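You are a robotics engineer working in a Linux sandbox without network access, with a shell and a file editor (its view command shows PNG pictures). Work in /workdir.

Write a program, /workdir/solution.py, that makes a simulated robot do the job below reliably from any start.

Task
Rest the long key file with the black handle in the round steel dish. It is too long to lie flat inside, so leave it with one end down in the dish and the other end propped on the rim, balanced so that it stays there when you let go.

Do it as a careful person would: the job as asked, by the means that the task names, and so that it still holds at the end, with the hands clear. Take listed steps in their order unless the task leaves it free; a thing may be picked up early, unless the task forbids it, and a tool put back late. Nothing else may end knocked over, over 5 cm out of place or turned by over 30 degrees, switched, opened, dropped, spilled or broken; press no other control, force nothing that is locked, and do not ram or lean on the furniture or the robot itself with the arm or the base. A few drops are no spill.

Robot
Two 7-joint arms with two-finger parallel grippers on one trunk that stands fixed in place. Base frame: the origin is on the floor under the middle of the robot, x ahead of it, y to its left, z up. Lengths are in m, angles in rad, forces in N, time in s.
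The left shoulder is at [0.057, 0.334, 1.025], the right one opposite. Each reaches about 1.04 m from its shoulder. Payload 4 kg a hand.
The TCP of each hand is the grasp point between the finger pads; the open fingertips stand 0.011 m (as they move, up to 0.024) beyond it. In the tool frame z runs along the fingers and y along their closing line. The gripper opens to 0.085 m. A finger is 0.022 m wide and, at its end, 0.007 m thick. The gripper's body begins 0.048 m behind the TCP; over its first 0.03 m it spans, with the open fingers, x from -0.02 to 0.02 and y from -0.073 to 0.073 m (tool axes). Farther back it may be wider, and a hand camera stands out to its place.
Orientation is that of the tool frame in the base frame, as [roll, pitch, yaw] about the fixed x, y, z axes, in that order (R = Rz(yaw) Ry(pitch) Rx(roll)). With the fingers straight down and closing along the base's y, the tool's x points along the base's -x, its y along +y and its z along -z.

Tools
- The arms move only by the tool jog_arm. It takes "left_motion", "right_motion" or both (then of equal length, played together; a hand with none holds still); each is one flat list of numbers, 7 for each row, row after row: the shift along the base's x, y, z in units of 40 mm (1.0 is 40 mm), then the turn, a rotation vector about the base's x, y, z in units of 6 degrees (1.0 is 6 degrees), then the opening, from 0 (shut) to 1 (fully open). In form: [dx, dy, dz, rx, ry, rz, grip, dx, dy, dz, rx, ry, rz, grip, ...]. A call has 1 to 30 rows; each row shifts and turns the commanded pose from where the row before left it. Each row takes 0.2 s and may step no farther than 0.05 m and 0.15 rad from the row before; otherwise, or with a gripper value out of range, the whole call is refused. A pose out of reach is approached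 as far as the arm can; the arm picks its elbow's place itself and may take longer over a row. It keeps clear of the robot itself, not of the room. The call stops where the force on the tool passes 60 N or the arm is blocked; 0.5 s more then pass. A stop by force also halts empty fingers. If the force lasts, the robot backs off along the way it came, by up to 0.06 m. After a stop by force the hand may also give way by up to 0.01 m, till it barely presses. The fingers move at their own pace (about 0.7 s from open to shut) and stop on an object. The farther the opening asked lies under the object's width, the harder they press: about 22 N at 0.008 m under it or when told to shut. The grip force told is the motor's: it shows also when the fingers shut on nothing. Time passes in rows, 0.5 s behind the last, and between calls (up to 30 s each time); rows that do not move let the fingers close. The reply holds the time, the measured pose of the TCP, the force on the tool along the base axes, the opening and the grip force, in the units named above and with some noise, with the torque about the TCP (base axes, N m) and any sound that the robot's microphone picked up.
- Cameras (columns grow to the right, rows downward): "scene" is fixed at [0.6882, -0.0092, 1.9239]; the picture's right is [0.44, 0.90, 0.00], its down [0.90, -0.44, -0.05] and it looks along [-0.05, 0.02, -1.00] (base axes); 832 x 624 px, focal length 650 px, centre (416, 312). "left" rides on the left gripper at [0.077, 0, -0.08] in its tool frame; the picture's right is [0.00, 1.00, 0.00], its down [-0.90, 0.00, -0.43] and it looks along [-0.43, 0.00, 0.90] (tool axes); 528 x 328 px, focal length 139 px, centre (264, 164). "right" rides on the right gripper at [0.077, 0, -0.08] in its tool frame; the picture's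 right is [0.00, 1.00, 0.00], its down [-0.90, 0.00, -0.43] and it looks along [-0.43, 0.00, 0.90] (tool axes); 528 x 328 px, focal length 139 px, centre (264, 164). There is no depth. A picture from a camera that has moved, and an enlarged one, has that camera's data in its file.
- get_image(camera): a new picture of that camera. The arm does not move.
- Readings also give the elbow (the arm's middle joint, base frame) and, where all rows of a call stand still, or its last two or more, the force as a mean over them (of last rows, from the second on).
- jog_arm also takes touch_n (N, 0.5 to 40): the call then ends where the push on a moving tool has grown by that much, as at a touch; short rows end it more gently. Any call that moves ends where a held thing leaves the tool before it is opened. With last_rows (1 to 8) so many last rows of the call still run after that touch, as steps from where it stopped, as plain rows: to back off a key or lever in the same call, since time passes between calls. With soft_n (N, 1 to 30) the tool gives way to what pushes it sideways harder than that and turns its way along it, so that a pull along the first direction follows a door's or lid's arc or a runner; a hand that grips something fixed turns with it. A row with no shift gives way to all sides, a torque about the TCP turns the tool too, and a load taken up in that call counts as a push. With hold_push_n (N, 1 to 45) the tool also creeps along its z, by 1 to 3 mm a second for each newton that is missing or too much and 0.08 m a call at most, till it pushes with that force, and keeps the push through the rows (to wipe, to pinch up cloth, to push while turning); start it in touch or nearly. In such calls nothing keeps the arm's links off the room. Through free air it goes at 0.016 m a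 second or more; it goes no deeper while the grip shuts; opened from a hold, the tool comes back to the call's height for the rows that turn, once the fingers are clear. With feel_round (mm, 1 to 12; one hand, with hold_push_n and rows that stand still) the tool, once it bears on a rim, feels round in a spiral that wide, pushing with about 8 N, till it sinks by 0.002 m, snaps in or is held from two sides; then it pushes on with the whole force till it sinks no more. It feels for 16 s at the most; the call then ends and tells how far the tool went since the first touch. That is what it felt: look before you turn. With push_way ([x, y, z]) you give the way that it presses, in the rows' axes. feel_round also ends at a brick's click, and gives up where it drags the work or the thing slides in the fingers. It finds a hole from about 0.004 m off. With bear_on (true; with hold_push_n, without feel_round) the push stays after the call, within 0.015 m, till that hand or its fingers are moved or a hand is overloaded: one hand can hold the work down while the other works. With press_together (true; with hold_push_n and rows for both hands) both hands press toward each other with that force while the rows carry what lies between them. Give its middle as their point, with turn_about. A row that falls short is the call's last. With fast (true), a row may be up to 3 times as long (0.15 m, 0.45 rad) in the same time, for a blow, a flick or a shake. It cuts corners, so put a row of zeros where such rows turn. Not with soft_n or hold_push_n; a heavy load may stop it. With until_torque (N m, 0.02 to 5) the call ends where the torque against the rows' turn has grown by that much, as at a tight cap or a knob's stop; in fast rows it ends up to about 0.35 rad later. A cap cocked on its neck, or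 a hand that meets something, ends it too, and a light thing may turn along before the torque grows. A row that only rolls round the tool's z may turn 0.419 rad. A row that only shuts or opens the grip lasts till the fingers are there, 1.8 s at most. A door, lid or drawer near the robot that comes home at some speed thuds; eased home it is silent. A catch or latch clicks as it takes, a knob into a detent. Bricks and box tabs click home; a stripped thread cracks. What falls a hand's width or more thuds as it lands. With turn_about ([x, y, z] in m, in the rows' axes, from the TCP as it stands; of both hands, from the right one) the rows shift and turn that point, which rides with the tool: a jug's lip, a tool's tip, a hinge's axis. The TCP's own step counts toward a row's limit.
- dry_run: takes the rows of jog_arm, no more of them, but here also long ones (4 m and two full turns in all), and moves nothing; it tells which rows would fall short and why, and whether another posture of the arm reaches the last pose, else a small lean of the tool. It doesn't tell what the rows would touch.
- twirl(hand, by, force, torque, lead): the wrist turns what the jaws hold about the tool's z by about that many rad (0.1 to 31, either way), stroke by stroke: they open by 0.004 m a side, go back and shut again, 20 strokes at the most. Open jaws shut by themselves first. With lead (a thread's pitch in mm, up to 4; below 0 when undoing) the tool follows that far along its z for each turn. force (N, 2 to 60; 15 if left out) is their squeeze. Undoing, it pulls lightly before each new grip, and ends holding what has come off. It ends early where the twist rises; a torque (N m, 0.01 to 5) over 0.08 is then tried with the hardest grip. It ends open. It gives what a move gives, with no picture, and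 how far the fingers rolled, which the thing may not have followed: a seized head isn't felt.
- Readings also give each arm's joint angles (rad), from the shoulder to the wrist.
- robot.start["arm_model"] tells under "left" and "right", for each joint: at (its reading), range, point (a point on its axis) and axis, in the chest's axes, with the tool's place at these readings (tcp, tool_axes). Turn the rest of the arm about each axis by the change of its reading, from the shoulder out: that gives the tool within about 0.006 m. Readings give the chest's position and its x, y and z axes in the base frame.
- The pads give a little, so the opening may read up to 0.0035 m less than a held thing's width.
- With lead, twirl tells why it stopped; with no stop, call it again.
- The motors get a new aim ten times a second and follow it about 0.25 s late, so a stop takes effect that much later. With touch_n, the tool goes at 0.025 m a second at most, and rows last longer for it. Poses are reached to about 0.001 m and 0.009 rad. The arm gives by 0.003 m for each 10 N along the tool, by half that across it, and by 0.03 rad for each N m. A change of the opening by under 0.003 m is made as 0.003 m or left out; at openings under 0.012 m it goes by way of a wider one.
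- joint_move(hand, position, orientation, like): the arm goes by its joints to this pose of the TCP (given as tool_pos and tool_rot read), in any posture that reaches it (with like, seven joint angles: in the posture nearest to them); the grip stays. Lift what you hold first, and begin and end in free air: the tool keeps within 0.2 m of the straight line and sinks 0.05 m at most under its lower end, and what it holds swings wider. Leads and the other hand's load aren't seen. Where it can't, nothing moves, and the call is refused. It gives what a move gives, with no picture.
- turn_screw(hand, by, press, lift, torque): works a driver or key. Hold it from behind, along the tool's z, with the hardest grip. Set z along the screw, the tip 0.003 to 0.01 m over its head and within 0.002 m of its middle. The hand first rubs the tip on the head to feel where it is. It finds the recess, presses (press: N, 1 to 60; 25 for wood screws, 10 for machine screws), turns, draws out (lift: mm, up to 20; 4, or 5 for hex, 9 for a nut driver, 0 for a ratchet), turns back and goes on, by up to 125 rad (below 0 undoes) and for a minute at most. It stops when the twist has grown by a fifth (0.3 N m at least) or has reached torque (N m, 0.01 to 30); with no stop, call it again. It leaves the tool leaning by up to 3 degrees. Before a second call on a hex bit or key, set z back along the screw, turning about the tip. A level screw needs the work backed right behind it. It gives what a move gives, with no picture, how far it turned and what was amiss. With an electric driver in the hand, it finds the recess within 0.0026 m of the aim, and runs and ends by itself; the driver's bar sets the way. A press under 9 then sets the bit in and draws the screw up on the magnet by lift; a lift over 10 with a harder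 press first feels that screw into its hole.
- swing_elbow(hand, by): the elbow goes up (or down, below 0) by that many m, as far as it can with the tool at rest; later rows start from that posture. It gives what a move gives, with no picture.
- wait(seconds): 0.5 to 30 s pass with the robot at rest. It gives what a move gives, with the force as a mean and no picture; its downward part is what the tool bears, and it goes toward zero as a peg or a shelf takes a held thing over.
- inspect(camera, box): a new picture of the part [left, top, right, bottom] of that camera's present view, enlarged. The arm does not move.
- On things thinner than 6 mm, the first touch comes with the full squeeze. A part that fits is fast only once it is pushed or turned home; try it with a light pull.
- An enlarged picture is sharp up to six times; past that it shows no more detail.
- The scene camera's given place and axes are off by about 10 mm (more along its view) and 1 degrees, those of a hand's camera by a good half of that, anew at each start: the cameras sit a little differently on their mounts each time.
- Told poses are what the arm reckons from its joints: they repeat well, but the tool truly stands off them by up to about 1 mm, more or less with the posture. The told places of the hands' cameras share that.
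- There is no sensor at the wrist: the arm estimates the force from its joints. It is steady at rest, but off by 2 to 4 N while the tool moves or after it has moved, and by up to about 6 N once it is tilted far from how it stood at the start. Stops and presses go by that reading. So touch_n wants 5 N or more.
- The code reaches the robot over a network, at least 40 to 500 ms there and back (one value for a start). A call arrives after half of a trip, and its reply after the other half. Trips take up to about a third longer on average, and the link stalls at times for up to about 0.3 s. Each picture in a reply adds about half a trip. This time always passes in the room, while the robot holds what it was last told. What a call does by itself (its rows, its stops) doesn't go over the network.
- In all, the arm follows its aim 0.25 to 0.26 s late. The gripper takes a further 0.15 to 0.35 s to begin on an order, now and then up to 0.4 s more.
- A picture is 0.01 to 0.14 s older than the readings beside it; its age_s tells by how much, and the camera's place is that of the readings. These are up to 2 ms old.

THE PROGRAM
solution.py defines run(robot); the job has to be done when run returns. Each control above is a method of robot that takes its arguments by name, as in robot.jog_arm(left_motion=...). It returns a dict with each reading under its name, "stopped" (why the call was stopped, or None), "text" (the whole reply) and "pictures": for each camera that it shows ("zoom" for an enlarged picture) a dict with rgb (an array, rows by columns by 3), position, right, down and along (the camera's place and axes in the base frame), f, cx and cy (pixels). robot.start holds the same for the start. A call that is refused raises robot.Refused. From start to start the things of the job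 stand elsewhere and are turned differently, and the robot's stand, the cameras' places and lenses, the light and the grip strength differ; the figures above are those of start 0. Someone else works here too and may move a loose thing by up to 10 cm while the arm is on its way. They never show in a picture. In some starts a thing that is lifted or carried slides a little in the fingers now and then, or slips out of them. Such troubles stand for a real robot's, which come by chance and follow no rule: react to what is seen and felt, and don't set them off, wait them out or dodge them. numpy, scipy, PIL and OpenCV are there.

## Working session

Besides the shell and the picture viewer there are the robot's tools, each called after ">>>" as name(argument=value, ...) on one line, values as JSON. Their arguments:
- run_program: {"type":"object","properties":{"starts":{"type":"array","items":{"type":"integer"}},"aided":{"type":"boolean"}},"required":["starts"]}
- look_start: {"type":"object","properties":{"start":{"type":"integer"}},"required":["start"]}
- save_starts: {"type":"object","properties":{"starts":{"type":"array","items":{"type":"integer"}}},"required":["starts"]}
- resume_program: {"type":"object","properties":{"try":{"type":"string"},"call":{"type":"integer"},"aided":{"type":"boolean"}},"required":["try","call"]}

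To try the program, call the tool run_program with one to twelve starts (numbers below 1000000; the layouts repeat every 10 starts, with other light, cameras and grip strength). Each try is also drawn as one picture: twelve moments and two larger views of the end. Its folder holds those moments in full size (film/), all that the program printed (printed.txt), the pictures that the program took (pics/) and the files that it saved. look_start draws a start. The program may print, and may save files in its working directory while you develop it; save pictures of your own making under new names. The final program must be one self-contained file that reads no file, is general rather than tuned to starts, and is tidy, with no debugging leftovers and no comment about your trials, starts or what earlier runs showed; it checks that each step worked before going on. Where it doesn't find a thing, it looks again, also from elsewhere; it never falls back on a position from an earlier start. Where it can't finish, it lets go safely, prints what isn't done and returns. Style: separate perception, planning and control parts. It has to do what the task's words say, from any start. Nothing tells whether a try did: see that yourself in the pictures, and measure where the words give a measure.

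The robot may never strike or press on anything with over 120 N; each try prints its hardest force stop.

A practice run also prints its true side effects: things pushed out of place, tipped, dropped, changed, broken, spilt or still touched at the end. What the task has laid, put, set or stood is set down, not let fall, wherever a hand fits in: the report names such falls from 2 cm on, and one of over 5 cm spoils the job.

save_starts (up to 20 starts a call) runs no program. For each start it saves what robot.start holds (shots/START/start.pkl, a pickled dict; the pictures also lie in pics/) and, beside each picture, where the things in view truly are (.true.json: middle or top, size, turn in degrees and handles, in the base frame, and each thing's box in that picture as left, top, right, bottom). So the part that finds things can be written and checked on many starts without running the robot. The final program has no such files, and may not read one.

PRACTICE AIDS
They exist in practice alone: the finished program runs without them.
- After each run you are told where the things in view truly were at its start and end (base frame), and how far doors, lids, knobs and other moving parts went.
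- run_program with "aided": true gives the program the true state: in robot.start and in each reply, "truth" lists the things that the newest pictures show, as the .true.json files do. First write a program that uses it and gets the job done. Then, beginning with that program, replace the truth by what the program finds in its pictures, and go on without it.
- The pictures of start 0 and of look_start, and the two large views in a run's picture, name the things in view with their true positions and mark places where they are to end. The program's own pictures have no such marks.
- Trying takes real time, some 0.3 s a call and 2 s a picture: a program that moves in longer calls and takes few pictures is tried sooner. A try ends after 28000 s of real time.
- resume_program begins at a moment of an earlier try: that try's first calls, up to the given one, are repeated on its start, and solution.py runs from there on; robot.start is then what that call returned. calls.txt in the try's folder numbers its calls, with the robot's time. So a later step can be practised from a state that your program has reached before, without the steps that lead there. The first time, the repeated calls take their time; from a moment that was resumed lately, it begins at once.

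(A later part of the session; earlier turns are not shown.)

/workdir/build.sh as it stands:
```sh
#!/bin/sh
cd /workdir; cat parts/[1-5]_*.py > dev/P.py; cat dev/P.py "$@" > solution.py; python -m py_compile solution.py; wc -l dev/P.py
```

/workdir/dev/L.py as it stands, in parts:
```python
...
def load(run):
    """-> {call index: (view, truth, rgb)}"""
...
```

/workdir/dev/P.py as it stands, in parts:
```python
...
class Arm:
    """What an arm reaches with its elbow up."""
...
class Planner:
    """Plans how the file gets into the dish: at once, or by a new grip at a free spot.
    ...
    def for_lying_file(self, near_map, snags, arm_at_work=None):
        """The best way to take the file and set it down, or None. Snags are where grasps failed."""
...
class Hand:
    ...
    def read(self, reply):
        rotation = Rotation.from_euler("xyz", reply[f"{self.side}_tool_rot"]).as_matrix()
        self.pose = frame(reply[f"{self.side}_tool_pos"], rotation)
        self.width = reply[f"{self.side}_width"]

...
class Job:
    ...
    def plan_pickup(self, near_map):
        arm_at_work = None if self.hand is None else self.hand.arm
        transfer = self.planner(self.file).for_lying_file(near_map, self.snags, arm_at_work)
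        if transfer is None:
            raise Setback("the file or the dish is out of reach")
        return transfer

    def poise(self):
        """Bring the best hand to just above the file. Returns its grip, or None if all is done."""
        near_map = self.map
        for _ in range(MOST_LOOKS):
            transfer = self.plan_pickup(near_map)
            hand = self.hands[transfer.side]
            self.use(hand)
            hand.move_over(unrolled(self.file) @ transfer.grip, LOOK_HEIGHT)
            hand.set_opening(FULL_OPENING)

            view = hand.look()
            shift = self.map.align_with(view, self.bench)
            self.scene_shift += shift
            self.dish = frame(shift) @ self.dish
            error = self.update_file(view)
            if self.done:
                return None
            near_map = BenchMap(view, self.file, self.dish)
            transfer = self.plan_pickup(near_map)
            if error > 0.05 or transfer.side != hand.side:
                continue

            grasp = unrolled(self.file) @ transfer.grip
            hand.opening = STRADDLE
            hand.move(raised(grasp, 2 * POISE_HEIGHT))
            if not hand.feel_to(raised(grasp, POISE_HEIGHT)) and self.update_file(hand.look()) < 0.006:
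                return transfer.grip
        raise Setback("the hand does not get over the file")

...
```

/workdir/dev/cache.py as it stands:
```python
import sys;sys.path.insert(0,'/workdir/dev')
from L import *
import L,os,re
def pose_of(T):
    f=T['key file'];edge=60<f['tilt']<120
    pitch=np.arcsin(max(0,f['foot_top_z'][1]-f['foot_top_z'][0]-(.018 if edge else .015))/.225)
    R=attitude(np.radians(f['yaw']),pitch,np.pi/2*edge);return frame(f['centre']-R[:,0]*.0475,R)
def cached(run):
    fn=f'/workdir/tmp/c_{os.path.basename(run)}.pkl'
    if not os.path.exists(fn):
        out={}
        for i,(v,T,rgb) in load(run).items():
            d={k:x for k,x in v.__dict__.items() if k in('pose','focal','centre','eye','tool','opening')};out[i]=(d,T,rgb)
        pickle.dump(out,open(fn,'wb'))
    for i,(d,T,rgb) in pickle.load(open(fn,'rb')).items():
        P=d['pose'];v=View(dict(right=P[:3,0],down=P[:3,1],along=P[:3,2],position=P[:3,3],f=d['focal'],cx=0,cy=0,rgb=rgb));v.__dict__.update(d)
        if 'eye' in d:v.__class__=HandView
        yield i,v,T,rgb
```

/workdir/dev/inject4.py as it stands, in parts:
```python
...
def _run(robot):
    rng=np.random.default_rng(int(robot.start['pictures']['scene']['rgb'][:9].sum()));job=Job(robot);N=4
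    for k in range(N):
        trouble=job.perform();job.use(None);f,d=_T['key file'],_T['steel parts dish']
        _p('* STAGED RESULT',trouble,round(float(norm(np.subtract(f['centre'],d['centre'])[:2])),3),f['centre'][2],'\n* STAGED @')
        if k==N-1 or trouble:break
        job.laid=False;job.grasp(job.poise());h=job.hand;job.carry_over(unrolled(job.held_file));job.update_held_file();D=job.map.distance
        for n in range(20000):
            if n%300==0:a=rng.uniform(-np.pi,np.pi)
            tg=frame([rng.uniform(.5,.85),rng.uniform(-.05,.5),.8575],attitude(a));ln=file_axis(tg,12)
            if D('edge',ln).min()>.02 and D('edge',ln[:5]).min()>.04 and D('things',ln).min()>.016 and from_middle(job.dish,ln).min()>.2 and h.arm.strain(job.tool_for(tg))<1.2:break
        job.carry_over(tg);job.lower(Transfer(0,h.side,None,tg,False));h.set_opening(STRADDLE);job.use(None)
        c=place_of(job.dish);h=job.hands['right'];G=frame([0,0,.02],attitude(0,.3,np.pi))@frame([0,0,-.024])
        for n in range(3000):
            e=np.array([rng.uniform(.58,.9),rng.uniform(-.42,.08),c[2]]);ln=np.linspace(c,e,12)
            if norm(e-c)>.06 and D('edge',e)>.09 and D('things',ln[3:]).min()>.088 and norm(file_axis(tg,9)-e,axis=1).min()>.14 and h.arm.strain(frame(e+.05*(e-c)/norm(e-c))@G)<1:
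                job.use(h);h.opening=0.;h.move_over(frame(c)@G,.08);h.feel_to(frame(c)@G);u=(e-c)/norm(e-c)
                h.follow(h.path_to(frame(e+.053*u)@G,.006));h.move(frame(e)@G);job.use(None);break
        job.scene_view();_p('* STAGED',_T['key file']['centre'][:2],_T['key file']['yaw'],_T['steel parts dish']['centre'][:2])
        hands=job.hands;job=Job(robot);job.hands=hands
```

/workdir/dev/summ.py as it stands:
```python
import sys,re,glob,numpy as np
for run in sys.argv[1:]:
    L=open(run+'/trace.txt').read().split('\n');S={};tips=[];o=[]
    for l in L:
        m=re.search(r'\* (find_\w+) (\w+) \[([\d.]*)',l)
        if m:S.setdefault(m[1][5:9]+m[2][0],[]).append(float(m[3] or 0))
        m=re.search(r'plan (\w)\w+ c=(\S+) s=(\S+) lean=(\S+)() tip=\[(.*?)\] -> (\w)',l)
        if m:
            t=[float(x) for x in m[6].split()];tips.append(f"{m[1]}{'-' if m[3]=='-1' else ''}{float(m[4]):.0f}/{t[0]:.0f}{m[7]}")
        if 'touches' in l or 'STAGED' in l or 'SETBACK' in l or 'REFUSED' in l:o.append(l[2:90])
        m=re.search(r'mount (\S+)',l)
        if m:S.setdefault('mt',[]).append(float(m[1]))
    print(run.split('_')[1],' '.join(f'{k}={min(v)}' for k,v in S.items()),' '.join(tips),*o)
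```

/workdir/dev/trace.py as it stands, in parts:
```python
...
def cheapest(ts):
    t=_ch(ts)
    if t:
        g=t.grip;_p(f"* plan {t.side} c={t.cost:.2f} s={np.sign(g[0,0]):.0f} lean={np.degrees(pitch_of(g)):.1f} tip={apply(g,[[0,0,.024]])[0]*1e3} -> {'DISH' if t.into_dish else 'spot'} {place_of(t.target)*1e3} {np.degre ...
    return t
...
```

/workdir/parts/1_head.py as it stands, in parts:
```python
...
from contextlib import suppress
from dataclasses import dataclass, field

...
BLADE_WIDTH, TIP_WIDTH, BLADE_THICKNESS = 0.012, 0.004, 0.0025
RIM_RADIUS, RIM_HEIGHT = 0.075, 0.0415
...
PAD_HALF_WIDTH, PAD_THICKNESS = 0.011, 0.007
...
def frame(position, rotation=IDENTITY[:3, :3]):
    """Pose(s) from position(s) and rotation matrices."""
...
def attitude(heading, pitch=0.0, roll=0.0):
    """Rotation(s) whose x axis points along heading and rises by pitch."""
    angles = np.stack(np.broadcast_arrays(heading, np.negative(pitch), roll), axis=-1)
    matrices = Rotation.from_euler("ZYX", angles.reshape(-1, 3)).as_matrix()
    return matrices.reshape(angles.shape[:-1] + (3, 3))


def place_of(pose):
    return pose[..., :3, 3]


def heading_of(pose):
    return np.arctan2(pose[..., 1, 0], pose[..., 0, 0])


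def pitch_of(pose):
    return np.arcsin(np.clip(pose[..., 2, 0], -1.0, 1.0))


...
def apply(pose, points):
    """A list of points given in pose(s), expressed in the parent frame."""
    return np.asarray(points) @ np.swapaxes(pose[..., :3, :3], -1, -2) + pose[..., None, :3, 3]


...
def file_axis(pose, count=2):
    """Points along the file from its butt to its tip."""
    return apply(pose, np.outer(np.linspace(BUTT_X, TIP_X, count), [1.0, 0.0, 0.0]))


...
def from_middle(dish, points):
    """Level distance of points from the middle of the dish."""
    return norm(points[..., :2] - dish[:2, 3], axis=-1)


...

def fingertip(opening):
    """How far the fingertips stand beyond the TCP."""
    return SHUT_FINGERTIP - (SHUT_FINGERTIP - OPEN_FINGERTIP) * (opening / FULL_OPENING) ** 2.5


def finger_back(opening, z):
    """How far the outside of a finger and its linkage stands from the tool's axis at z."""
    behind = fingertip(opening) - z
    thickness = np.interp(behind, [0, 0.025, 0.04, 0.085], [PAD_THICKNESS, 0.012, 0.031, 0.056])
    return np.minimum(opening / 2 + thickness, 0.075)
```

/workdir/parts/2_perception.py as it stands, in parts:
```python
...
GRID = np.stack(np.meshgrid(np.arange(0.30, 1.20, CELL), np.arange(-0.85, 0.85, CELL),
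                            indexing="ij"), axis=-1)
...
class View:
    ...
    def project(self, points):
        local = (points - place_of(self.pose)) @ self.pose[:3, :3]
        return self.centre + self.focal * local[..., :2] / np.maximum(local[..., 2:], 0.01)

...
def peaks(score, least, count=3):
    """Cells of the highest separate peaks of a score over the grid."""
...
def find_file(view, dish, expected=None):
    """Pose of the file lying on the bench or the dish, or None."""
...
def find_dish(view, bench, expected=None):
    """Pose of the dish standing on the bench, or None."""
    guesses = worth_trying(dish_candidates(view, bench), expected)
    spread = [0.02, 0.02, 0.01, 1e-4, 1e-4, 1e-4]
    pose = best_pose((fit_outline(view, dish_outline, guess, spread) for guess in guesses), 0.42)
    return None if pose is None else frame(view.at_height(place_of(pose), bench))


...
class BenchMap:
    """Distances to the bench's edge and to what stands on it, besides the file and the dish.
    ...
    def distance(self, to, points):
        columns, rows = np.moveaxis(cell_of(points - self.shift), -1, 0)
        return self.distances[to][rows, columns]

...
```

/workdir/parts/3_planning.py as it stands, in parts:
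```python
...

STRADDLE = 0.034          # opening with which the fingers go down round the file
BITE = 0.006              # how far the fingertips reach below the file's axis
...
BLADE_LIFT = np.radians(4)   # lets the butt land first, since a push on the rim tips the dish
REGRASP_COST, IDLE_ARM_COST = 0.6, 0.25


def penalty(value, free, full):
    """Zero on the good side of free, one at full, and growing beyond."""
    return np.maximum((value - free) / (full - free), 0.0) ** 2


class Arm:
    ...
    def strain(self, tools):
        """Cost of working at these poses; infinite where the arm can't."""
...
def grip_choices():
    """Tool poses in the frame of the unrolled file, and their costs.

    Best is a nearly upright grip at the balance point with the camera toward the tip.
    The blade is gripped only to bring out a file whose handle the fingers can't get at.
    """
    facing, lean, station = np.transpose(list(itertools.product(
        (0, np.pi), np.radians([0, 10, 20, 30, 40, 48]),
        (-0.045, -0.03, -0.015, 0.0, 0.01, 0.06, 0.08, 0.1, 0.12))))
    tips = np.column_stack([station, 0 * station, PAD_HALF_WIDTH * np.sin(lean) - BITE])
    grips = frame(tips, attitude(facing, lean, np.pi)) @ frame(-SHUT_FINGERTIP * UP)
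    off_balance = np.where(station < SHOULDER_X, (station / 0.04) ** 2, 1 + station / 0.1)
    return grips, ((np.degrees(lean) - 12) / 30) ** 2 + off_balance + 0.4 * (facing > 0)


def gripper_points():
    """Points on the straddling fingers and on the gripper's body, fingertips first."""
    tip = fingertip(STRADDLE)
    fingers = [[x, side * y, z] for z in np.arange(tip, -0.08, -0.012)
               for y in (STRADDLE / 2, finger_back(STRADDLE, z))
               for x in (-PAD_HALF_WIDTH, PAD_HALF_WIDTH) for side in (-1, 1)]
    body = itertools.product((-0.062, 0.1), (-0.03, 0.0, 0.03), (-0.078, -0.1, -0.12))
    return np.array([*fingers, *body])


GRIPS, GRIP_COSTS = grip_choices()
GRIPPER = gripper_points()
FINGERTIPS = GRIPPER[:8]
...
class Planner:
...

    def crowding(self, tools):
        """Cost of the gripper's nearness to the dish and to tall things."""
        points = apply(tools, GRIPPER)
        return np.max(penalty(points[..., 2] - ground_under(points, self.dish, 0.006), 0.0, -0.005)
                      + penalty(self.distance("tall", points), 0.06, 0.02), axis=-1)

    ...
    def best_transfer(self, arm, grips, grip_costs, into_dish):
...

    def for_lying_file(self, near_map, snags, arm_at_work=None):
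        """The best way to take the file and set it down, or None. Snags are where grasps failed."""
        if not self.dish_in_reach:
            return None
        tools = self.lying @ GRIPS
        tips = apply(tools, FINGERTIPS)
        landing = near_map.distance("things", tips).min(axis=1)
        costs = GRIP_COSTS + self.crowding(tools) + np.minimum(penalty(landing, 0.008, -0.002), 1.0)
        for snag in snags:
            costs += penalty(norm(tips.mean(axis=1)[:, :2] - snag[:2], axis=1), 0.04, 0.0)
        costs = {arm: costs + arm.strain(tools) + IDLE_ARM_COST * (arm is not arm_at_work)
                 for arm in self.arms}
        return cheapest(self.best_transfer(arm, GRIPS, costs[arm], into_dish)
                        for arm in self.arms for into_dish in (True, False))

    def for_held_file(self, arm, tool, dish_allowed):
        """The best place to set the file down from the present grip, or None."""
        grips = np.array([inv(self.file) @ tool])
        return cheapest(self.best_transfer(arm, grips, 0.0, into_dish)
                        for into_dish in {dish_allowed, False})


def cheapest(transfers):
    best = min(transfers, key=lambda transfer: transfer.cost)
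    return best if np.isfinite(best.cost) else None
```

```bash
cd /workdir && for r in runs/016*; do echo "${r: -2}: $(grep -h 'STAGED\|SETBACK' $r/trace.txt | grep -v '@' | sed 's/\* STAGED //; s/RESULT None/ok/' | uniq | tr '\n' ' ')"; done; python - <<'E'
import pickle
log=pickle.load(open('/workdir/runs/016_start59/log.pkl','rb'));last=None;o=[]
for i,(n,k,r) in enumerate(log):
    f=next((t for t in r.get('truth') or [] if t['name']=='key file'),None)
    s=f and (f['centre'],f['yaw'],f['tilt'])
    if s!=last:o.append((i,n,r.get('t'),s,r.get('stopped') and r['stopped'][:90]))
    last=s
for x in o[-7:]:print(*x)
E
grep -n 'STAGED' runs/016_start59/trace.txt | tail -4
```

```text
44: ok 0.052 0.89  [0.723, 0.196] 55.0 [0.709, -0.072] ok 0.05 0.89  [0.592, 0.219] 85.0 [0.654, -0.286] ok 0.051 0.89  [0.59, 0.215] 93.0 [0.736, -0.129] ok 0.05 0.89  
50: ok 0.051 0.89  [0.665, 0.176] 10.0 [0.635, -0.15] ok 0.05 0.89  [0.574, 0.192] 77.0 [0.617, -0.323] ok 0.051 0.89  [0.636, 0.07] -32.0 [0.589, -0.188] ok 0.051 0.89  
51: ok 0.052 0.89  [0.626, 0.467] 80.0 [0.677, -0.02] ok 0.051 0.89  [0.819, -0.118] -58.0 [0.759, -0.082] ok 0.05 0.89  [0.764, 0.298] 77.0 [0.649, -0.151] ok 0.05 0.89  
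52: ok 0.052 0.89  [0.704, -0.03] 23.0 [0.651, -0.237] ok 0.053 0.89  [0.683, 0.012] -49.0 [0.691, -0.269] ok 0.051 0.89  [0.647, 0.047] 113.0 [0.745, -0.207] ok 0.051 0.89  
53: ok 0.053 0.891  [0.65, 0.125] -17.0 [0.599, -0.067] ok 0.052 0.89  [0.609, 0.251] 54.0 [0.631, -0.293] ok 0.051 0.89  [0.672, -0.019] -55.0 [0.688, -0.276] ok 0.049 0.89  
55: ok 0.051 0.89  [0.759, 0.055] 22.0 [0.785, -0.227] ok 0.051 0.89  [0.736, 0.059] 36.0 [0.709, -0.279] ok 0.051 0.89  [0.691, 0.088] 73.0 [0.757, -0.202] ok 0.05 0.89  
56: ok 0.05 0.89  [0.677, 0.094] 64.0 [0.707, -0.205] ok 0.052 0.89  [0.71, 0.061] 2.0 [0.666, -0.348] ok 0.051 0.89  [0.644, -0.037] -81.0 [0.729, -0.314] ok 0.054 0.891  
57: ok 0.051 0.89  [0.671, 0.05] 56.0 [0.772, -0.136] ok 0.051 0.89  [0.619, 0.132] 83.0 [0.704, -0.305] ok 0.051 0.89  [0.637, 0.07] 102.0 [0.679, -0.192] ok 0.052 0.89  
58: ok 0.051 0.89  [0.649, 0.019] 43.0 [0.694, -0.184] ok 0.052 0.89  [0.647, 0.156] 29.0 [0.68, -0.129] ok 0.052 0.89  [0.57, 0.186] 111.0 [0.603, -0.229] ok 0.05 0.89  
59: ok 0.051 0.89  [0.481, 0.16] 63.0 [0.705, -0.292] * SETBACK the file or the dish is out of reach RESULT the file or the dish is out of reach 0.504 0.009  
28 jog_arm 64.7 ([0.742, -0.143, 0.89], 0.0, 10) None
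43 jog_arm 99.3 ([0.742, -0.142, 0.946], 0.0, 10) None
45 jog_arm 105.4 ([0.535, 0.163, 0.925], -40.0, 2) None
46 jog_arm 112.1 ([0.542, 0.174, 0.878], -40.0, 1) None
47 jog_arm 114.0 ([0.544, 0.175, 0.867], -40.0, 1) None
49 jog_arm 116.1 ([0.481, 0.16, 0.009], 63.0, 88) None
50 jog_arm 117.9 ([0.481, 0.16, 0.009], 63.0, 90) None
43:* STAGED @
76:* STAGED [0.481, 0.16] 63.0 [0.705, -0.292]
237:* STAGED RESULT the file or the dish is out of reach 0.504 0.009 
238:* STAGED @
```

```bash
cd /workdir && sed -n '41,42p;60,68p;77,79p' runs/016_start59/trace.txt | cut -c1-190; cat > dev/t_map.py <<'E'
import sys;sys.path.insert(0,'/workdir/dev')
from cache import *
def draw(v,rgb,m):
    im=rgb[:,:,::-1].copy()
    for k,c in(('edge',(0,255,0)),('things',(255,0,0)),('tall',(0,0,255))):
        for cn in cv2.findContours(((m.distances[k]>0)==(k=='edge')).astype(np.uint8),cv2.RETR_LIST,cv2.CHAIN_APPROX_NONE)[0]:
            p=GRID[cn[:,0,1],cn[:,0,0]];cv2.polylines(im,[np.rint(v.project(np.c_[p,np.full(len(p),.85)])).astype(np.int32)],True,c,1)
    return im
if __name__=='__main__':
    ims=[]
    for i,v,T,rgb in cached(sys.argv[1]):
        if not isinstance(v,HandView) and len(ims)<2:
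            d=find_dish(v,.85);f=find_file(v,d);ims.append(draw(v,rgb,BenchMap(v,f,d)))
    cv2.imwrite('/workdir/tmp/m.png',np.hstack(ims))
E
python dev/t_map.py runs/016_start59
```

```text
* touches [850.3] shift [ -8. -10.   0.]
* STAGED RESULT None 0.051 0.89 
46   jog r 30 T t 112.1 [0.5034, 0.2076, 0.8921] w 0.018 33.4 F [1.7, -1.1, 0.0] q [ 0.9  1.2 -0.1  0.4  0.3  1.6 -1.7] 
47   jog r 6 T t 114.0 [0.5043, 0.2089, 0.8809] w 0.018 34.1 F [0.0, -0.4, 2.3] q [ 0.9  1.2 -0.1  0.4  0.3  1.6 -1.7] 
48 * find_held_file HandView [0.88] [544.4 174.8 868. ] [-40.1   1. ]  ERR [ 0.4 -0.2  1. ] true [0.544, 0.175, 0.867] -40.0 1 [0.857, 0.877]
49   jog r 3  t 116.1 [0.5043, 0.209, 0.8814] w 0.0339 0.0 F [0.0, -0.4, 2.9] q [ 0.9  1.2 -0.1  0.4  0.3  1.6 -1.7] 
50   jog r 5  t 117.9 [0.4858, 0.1817, 0.9906] w 0.0339 0.0 F [0.1, -1.7, -0.7] q [ 0.9  1.  -0.1  0.4  0.2  1.7 -1.6] 
51   jog r 30  t 124.6 [0.3332, -0.633, 1.1609] w 0.0849 0.1 F [0.5, -0.2, 1.0] q [-0.4  0.2  0.6  1.2 -0.1  1.7  0.1] 
52   jog r 3  t 125.9 [0.3289, -0.6518, 1.1648] w 0.0849 0.1 F [-0.7, 0.2, 1.9] q [-0.5  0.3  0.6  1.2 -0.1  1.7  0.1] 
53   joi r 0  t 128.1 [0.3294, -0.6522, 1.1653] w 0.0849 0.0 F [-1.0, -0.7, -0.5] q [-0.8  0.3  0.1  1.2 -0.   1.7  0. ] 
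54   jog r 25  t 134.0 [0.6846, -0.1423, 0.9728] w 0.0 26.8 F [-0.2, -3.1, 1.5] q [ 0.2  0.7 -0.3  1.2  0.4  1.1 -0.5] 
63   joi l 0  t 158.0 [0.3298, 0.6515, 1.1648] w 0.0849 0.0 F [0.8, -1.2, -0.9] q [-0.8  0.3  0.1  1.2 -0.   1.7  0. ] 
64   joi r 0  t 158.9 [0.3296, -0.6518, 1.1644] w 0.0852 0.1 F [1.2, -2.4, 0.3] q [-0.8  0.3  0.1  1.2 -0.   1.7  0. ] 
65 * find_dish View [0.97] [ 713.1 -272.4  871. ] [0. 0.]  ERR [ 8.1 19.6 -0. ] true [0.705, -0.292, 0.871] -61.0 0 [0.85, 0.892]
```

View /workdir/tmp/m.png

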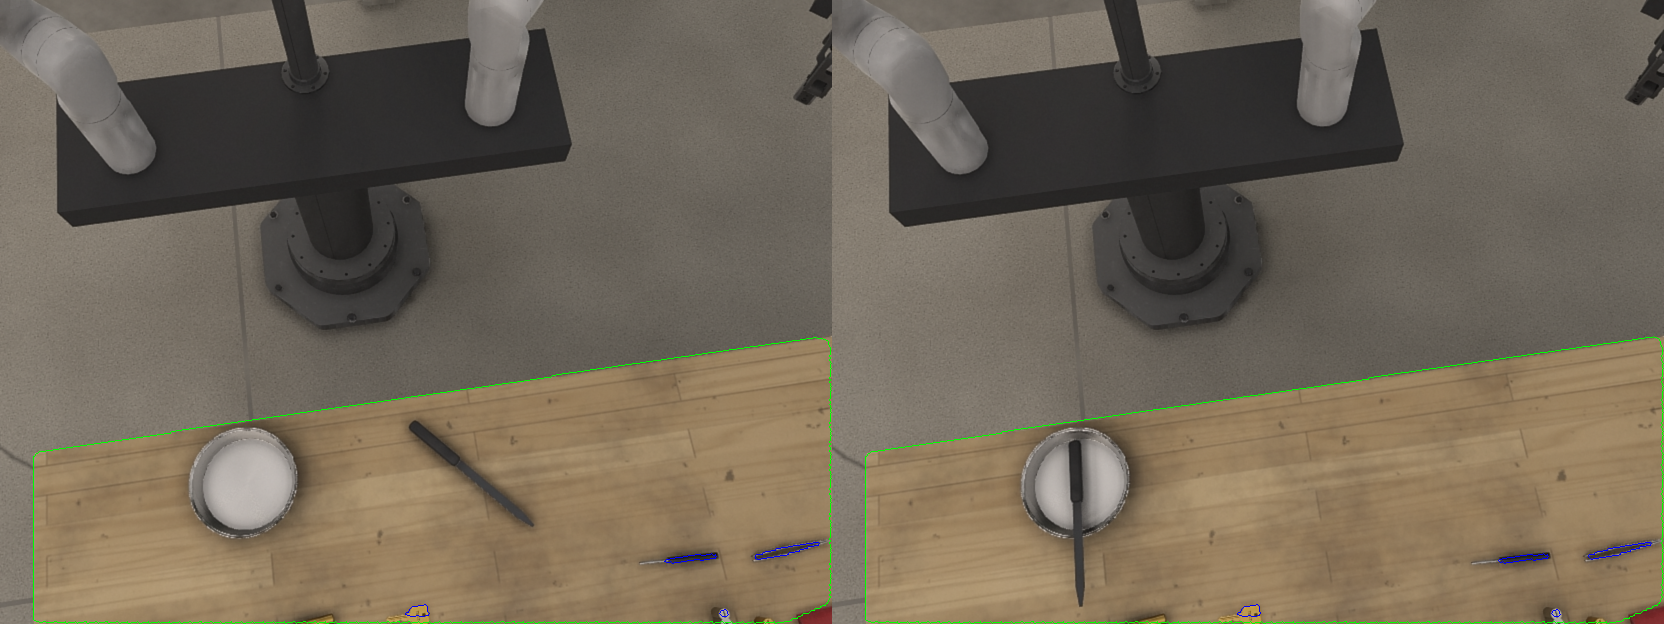

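```bash
cd /workdir && sed -n '80,100p' runs/016_start59/trace.txt | grep '\*' | cut -c1-120; python dev/summ.py runs/016* | cut -d' ' -f1-7; grep -h 'find_file View' runs/01[3-6]*/trace.txt | grep -o '\[0\.[0-9]*, 0\.[0-9]*\] \[' | tr -d '[],' | sort -k2 -n | tail -4; grep -n -B3 -A1 'STAGED \[0.819' runs/016_start51/trace.txt | cut -c1-150; grep -A3 'STAGED \[0.819' runs/016_start51/trace.txt | cut -c1-100 | tail -1;  grep -A5 'STAGED \[0.819' runs/016_start51/trace.txt | grep find_file | cut -c1-170
```

```text
65 * find_file View [0.53] true [0.481, 0.16, 0.009] 63.0 90 [0.0, 0.018]
66 * find_file View [0.52] true [0.481, 0.16, 0.009] 63.0 90 [0.0, 0.018]
68 * find_file HandView [0.61] true [0.481, 0.16, 0.009] 63.0 90 [0.0, 0.018]
70 * find_file HandView [0.59] true [0.481, 0.16, 0.009] 63.0 90 [0.0, 0.018]
72 * find_file HandView [0.54] true [0.481, 0.16, 0.009] 63.0 90 [0.0, 0.018]
76 * find_file HandView [0.56] true [0.481, 0.16, 0.009] 63.0 90 [0.0, 0.018]
78 * find_file HandView [0.84] [1037.5 -676.7  857.3] [128.1   0.1]  ERR [ 556.5 -836.7  848.3] true [0.481, 0.16, 0.009
* SETBACK the file or the dish is out of reach
81 * find_dish View [0.97] [ 713.1 -272.4  871. ] [0. 0.]  ERR [ 8.1 19.6 -0. ] true [0.705, -0.292, 0.871] -61.0 0 [0.8
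81 * find_file View [0.53] true [0.481, 0.16, 0.009] 63.0 90 [0.0, 0.018]
82 * find_file View [0.51] true [0.481, 0.16, 0.009] 63.0 90 [0.0, 0.018]
start44 mt=0.95 dishV=0.92 fileV=0.93 fileH=0.88 heldH=0.7 dishH=0.13
start50 mt=0.96 dishV=0.8 fileV=0.94 fileH=0.89 heldH=0.7 dishH=0.67
start51 mt=0.95 dishV=0.93 fileV=0.89 fileH=0.89 heldH=0.82 dishH=0.68
start52 mt=0.96 dishV=0.93 fileV=0.91 fileH=0.88 heldH=0.77 dishH=0.0
start53 mt=0.94 dishV=0.9 fileV=0.86 fileH=0.88 heldH=0.82 dishH=0.0
start55 mt=0.72 dishV=0.95 fileV=0.95 fileH=0.91 heldH=0.86 dishH=0.75
start56 mt=0.95 dishV=0.95 fileV=0.89 fileH=0.84 heldH=0.74 dishH=0.0
start57 mt=0.96 dishV=0.89 fileV=0.93 fileH=0.81 heldH=0.76 dishH=0.0
start58 mt=0.96 dishV=0.94 fileV=0.92 fileH=0.9 heldH=0.81 dishH=0.68
start59 mt=0.74 dishV=0.97 fileV=0.46 fileH=0.52 heldH=0.83 dishH=0.69
141-113   jog r 4  t 289.1 [0.7625, -0.0909, 0.991] w 0.0 31.4 F [0.0, 1.4, -1.9] q [ 0.3  1.  -0.3  0.6  0.4  1.4 -0.5] 
142-114   jog r 28  t 295.4 [0.3308, -0.6522, 1.1648] w 0.0853 0.0 F [0.3, 1.4, -1.6] q [-0.9  0.3 -0.1  1.2  0.   1.7 -0. ] 
143-115   joi r 0  t 296.6 [0.3296, -0.6511, 1.165] w 0.0853 0.1 F [-0.9, -0.8, -0.4] q [-0.9  0.3  0.   1.2 -0.   1.7  0. ] 
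144:* STAGED [0.819, -0.118] -58.0 [0.759, -0.082]
145-117   joi l 0  t 297.8 [0.3299, 0.6517, 1.1649] w 0.0853 0.0 F [1.3, 0.6, 0.6] q [-0.8  0.3  0.1  1.2 -0.   1.7  0. ] 
119 * find_dish View [0.97] [743.1 -96.  871. ] [0. 0.]  ERR [-15.9 -14.    0. ] true [0.759, -0.082
119 * find_file View [0.91] [ 804.5 -130.9  894.7] [-57.2  11. ]  ERR [-14.5 -12.9   0.7] true [0.819, -0.118, 0.894] -58.0 12 [0.864, 0.924]
```

```bash
cd /workdir && python - <<'E'
import sys;sys.path.insert(0,'dev');from sub import sub
sub(2,'''def peaks(score, least, count=3):
    """Cells of the highest separate peaks of a score over the grid."""
    score = score.copy()
''','''def peaks(view, score, least, count=3):
    """Cells of the highest separate peaks of a score over the grid, within the camera's range."""
    score = np.where(norm(GRID - view.pose[:2, 3], axis=2) < view.RANGE, score, -np.inf)
''','peaks(score, 0','peaks(view, score, 0',
'''steel and plastic are neutral."""

''','''steel and plastic are neutral."""

    RANGE = np.inf   # level distance up to which things can be told apart

''',
'''its own gripper hides."""

''','''its own gripper hides."""

    RANGE = 0.38

''')
E
./build.sh dev/trace.py; cat > dev/t_layouts.py <<'E'
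import sys;sys.path.insert(0,'/workdir/dev')
from cache import *
from multiprocessing import Pool
cv2.setNumThreads(1)
DR=[(.68,-.16),(.73,-.11),(.73,-.16),(.68,-.16),(.73,-.16),(.78,-.16),(.73,-.16),(.73,-.16),(.68,-.16),(.78,-.16)]
def job(k):
    rng=np.random.default_rng(k);run=f'runs/010_start1{k}';st=pickle.load(open(run+'/log.pkl','rb'))[0][2];A=[Arm(st,h) for h in('left','right')]
    v=next(v for i,v,T,rgb in cached(run));D=find_dish(v,.85);m=BenchMap(v,find_file(v,D),D);out=[]
    while len(out)<16:
        c=np.array([*(DR[k]+rng.uniform([-.14,.05],[.16,.68])),.8575]);R=attitude(rng.uniform(-np.pi,np.pi));f=frame(c-.0475*R[:,0],R);ln=file_axis(f,12)
        d=frame([*(DR[k]+rng.uniform([-.1,-.22],[.18,.2])),.85])
        if m.distance('edge',ln).min()<.01 or m.distance('things',ln).min()<.008 or from_middle(d,ln).min()<.13 or m.distance('things',place_of(d))<.06:continue
        s=f'{k} file {np.round(c[:2],2).tolist()} {np.degrees(heading_of(f)):.0f} dish {np.round(d[:2,3],2).tolist()}';worst=0
        for n in range(5):
            t=Planner(A,m,f,d,n).for_lying_file(m,[])
            if t is None:s+=' NONE';worst=999;break
            g=t.grip;worst=max(worst,t.cost);s+=f" | {t.side[0]}{'-' if g[0,0]<0 else ''}{np.degrees(pitch_of(g)):.0f}/{apply(g,[[0,0,.024]])[0,0]*1e3:.0f} c{t.cost:.1f}"
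            if t.into_dish:break
            f=t.target
        out.append((worst,n,s))
    return out
R=sorted(sum(Pool(2).map(job,range(10)),[]),reverse=True)
print(np.bincount([r[1] for r in R]),np.percentile([r[0] for r in R],[50,90,97]))
for r in R[:14]:print(r[2])
E
time OMP_NUM_THREADS=1 python dev/t_layouts.py
```

```text
1177 dev/P.py
[77 83] [  1.3   3.1 999. ]
9 file [0.81, -0.04] 93 dish [0.71, -0.27] NONE
7 file [0.78, 0.46] 99 dish [0.69, -0.25] NONE
3 file [0.84, 0.04] -84 dish [0.64, -0.13] NONE
1 file [0.83, 0.13] 97 dish [0.78, -0.27] NONE
1 file [0.81, 0.28] -80 dish [0.67, 0.08] NONE
0 file [0.81, 0.27] 83 dish [0.73, 0.01] NONE
9 file [0.85, 0.15] -119 dish [0.91, -0.35] | r-40/120 c7.6 | r-48/0 c3.2
6 file [0.88, 0.14] -113 dish [0.71, -0.33] | r-48/120 c6.1 | r0/0 c0.7
4 file [0.82, -0.07] 104 dish [0.65, 0.01] | l-40/120 c5.0 | r10/0 c0.4
9 file [0.74, -0.07] 121 dish [0.95, -0.13] | l-30/10 c4.8 | r30/-15 c3.8
9 file [0.69, 0.22] 105 dish [0.95, -0.1] | l-10/0 c4.2 | r40/-15 c4.6
9 file [0.77, 0.23] 178 dish [0.93, -0.25] | l-20/0 c4.3 | r30/0 c3.4
9 file [0.75, -0.02] -84 dish [0.9, -0.27] | l30/0 c3.7 | r30/-15 c2.6
9 file [0.75, 0.27] -8 dish [0.9, -0.3] | l10/0 c3.1 | r30/0 c3.4
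real	0m59.868s
user	1m35.858s
sys	0m2.315s
```

```bash
cd /workdir && python - <<'E'
import sys,re;sys.path.insert(0,'dev');from sub import sub
s=open('parts/3_planning.py').read()
old=s[s.index('    def for_lying_file'):s.index('    def for_held_file')]
sub(3,old,'''    def pickups(self, skew, near_map, snags):
        """Transfers that begin with the fingers this far askew to the lying file.

        Shutting swivels the file into line, so a hand can lean out to one that lies far off.
        """
        swivel = frame([0, 0, 0], attitude(skew))
        tools, gripper = self.lying @ swivel @ GRIPS, gripper_points(straddle_for(swivel))
        tips = apply(tools, gripper[:len(FINGERTIPS)])
        landing = near_map.distance("things", tips).min(axis=1)
        costs = GRIP_COSTS + self.crowding(tools, gripper) + np.minimum(penalty(landing, 0.008, -0.002), 1)
        for snag in snags:
            costs += penalty(norm(tips.mean(axis=1)[:, :2] - snag[:2], axis=1), 0.04, 0.0)
        if skew:
            swept = file_axis(self.lying @ frame([0, 0, 0], attitude(np.linspace(0, skew, 6))), 16)
            room = np.minimum(near_map.distance("things", swept), from_middle(self.dish, swept) - RIM_RADIUS)
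            costs += np.where(GRIP_STATIONS == 0, SKEW_COST + 2 * abs(skew), np.inf)
            costs += np.sum(room.min(axis=1) < BLADE_WIDTH / 2)
        for arm, into_dish in itertools.product(self.arms, (True, False)):
            transfer = self.best_transfer(arm, GRIPS, costs + arm.strain(tools), into_dish)
            yield replace(transfer, grip=swivel @ transfer.grip)

    def for_lying_file(self, near_map, snags, side_at_work=None):
        """The best way to take the file and set it down, or None. Snags are where grasps failed."""
        if not self.dish_in_reach:
            return None
        return cheapest(replace(pickup, cost=pickup.cost + IDLE_ARM_COST * (pickup.side != side_at_work))
                        for skew in SKEWS for pickup in self.pickups(skew, near_map, snags))

''',
'REGRASP_COST, IDLE_ARM_COST = 0.6, 0.25\n','SKEWS = np.radians([0, -15, 15, -30, 30, -45, 45])\nREGRASP_COST, IDLE_ARM_COST, SKEW_COST = 0.6, 0.25, 1.0\n',
'''of the unrolled file, and their costs.''','''of the unrolled file, their places along it, and their costs.''',
'return grips, ((np','return grips, station, ((np',
'''def gripper_points():
    """Points on the straddling fingers and''','''def straddle_for(grip):
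    """Opening with which the fingers go down round the file; wider where they stand askew."""
    sine, cosine = np.abs(grip[:2, 1])
    return STRADDLE / cosine + 2 * PAD_HALF_WIDTH * sine


def gripper_points(opening):
    """Points on the fingers and''',
'fingertip(STRADDLE)','fingertip(opening)','(STRADDLE / 2, finger_back(STRADDLE, z))','(opening / 2, finger_back(opening, z))',
'GRIPS, GRIP_COSTS = ','GRIPS, GRIP_STATIONS, GRIP_COSTS = ','gripper_points()','gripper_points(STRADDLE)',
'def crowding(self, tools):','def crowding(self, tools, gripper=GRIPPER):','points = apply(tools, GRIPPER)','points = apply(tools, gripper)',
'# opening with which the fingers go down round the file','# opening at which the fingers are well clear of the handle')
sub(1,'import dataclass, field','import dataclass, field, replace')
sub(5,'''        arm_at_work = None if self.hand is None else self.hand.arm
''','''        side_at_work = None if self.hand is None else self.hand.side
''','self.snags, arm_at_work','self.snags, side_at_work','hand.opening = STRADDLE','hand.opening = straddle_for(transfer.grip)')
E
./build.sh dev/trace.py; sed -i 's/ c{t.cost:.1f}"/ k{np.degrees(np.arcsin(g[0,1])):.0f} c{t.cost:.1f}"/' dev/t_layouts.py; sed -i 's/ tip={apply/ k={np.degrees(np.arcsin(g[0,1])):.0f} tip={apply/' dev/trace.py; sed -i 's/lean=(\\S+)()/lean=(\\S+)(?: k=(\\S+))?/; s/{t\[0\]:.0f}{m\[7\]}/{t[0]:.0f}{m[7]}{m[5] if m[5] and abs(int(m[5]))>5 else ""}/' dev/summ.py;  time OMP_NUM_THREADS=1 python dev/t_layouts.py
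```

```text
1197 dev/P.py
[75 85] [1.3 3.  4.6]
9 file [0.85, 0.15] -119 dish [0.91, -0.35] | r-40/120 k0 c7.6 | r-48/0 k0 c3.2
1 file [0.81, 0.28] -80 dish [0.67, 0.08] | l-30/-0 k45 c5.9
6 file [0.88, 0.14] -113 dish [0.71, -0.33] | l-48/0 k30 c5.5 | r10/0 k-0 c0.4
9 file [0.74, -0.07] 121 dish [0.95, -0.13] | l-30/10 k0 c4.8 | r30/-15 k-0 c3.8
9 file [0.69, 0.22] 105 dish [0.95, -0.1] | l-10/0 k0 c4.2 | r40/-15 k-0 c4.6
4 file [0.82, -0.07] 104 dish [0.65, 0.01] | l-48/0 k-15 c4.6 | r10/0 k-0 c0.4
9 file [0.77, 0.23] 178 dish [0.93, -0.25] | l-20/0 k0 c4.3 | r30/0 k-0 c3.4
1 file [0.83, 0.13] 97 dish [0.78, -0.27] | l-30/0 k-30 c4.0 | r10/0 k-0 c0.4
7 file [0.78, 0.46] 99 dish [0.69, -0.25] | l-30/0 k-15 c3.9 | r10/0 k-0 c0.3
9 file [0.75, -0.02] -84 dish [0.9, -0.27] | l30/0 k-0 c3.7 | r30/-15 k-0 c2.6
9 file [0.75, 0.27] -8 dish [0.9, -0.3] | l10/0 k-0 c3.1 | r30/0 k-0 c3.4
5 file [0.77, 0.32] 103 dish [0.94, -0.22] | l-30/0 k0 c3.3 | r30/0 k-0 c1.7
0 file [0.81, 0.27] 83 dish [0.73, 0.01] | l30/0 k-30 c3.2
5 file [0.77, 0.39] -95 dish [0.77, -0.04] | l-40/0 k0 c3.2 | l20/0 k-0 c0.5
real	3m47.910s
user	6m8.496s
sys	0m7.084s
```

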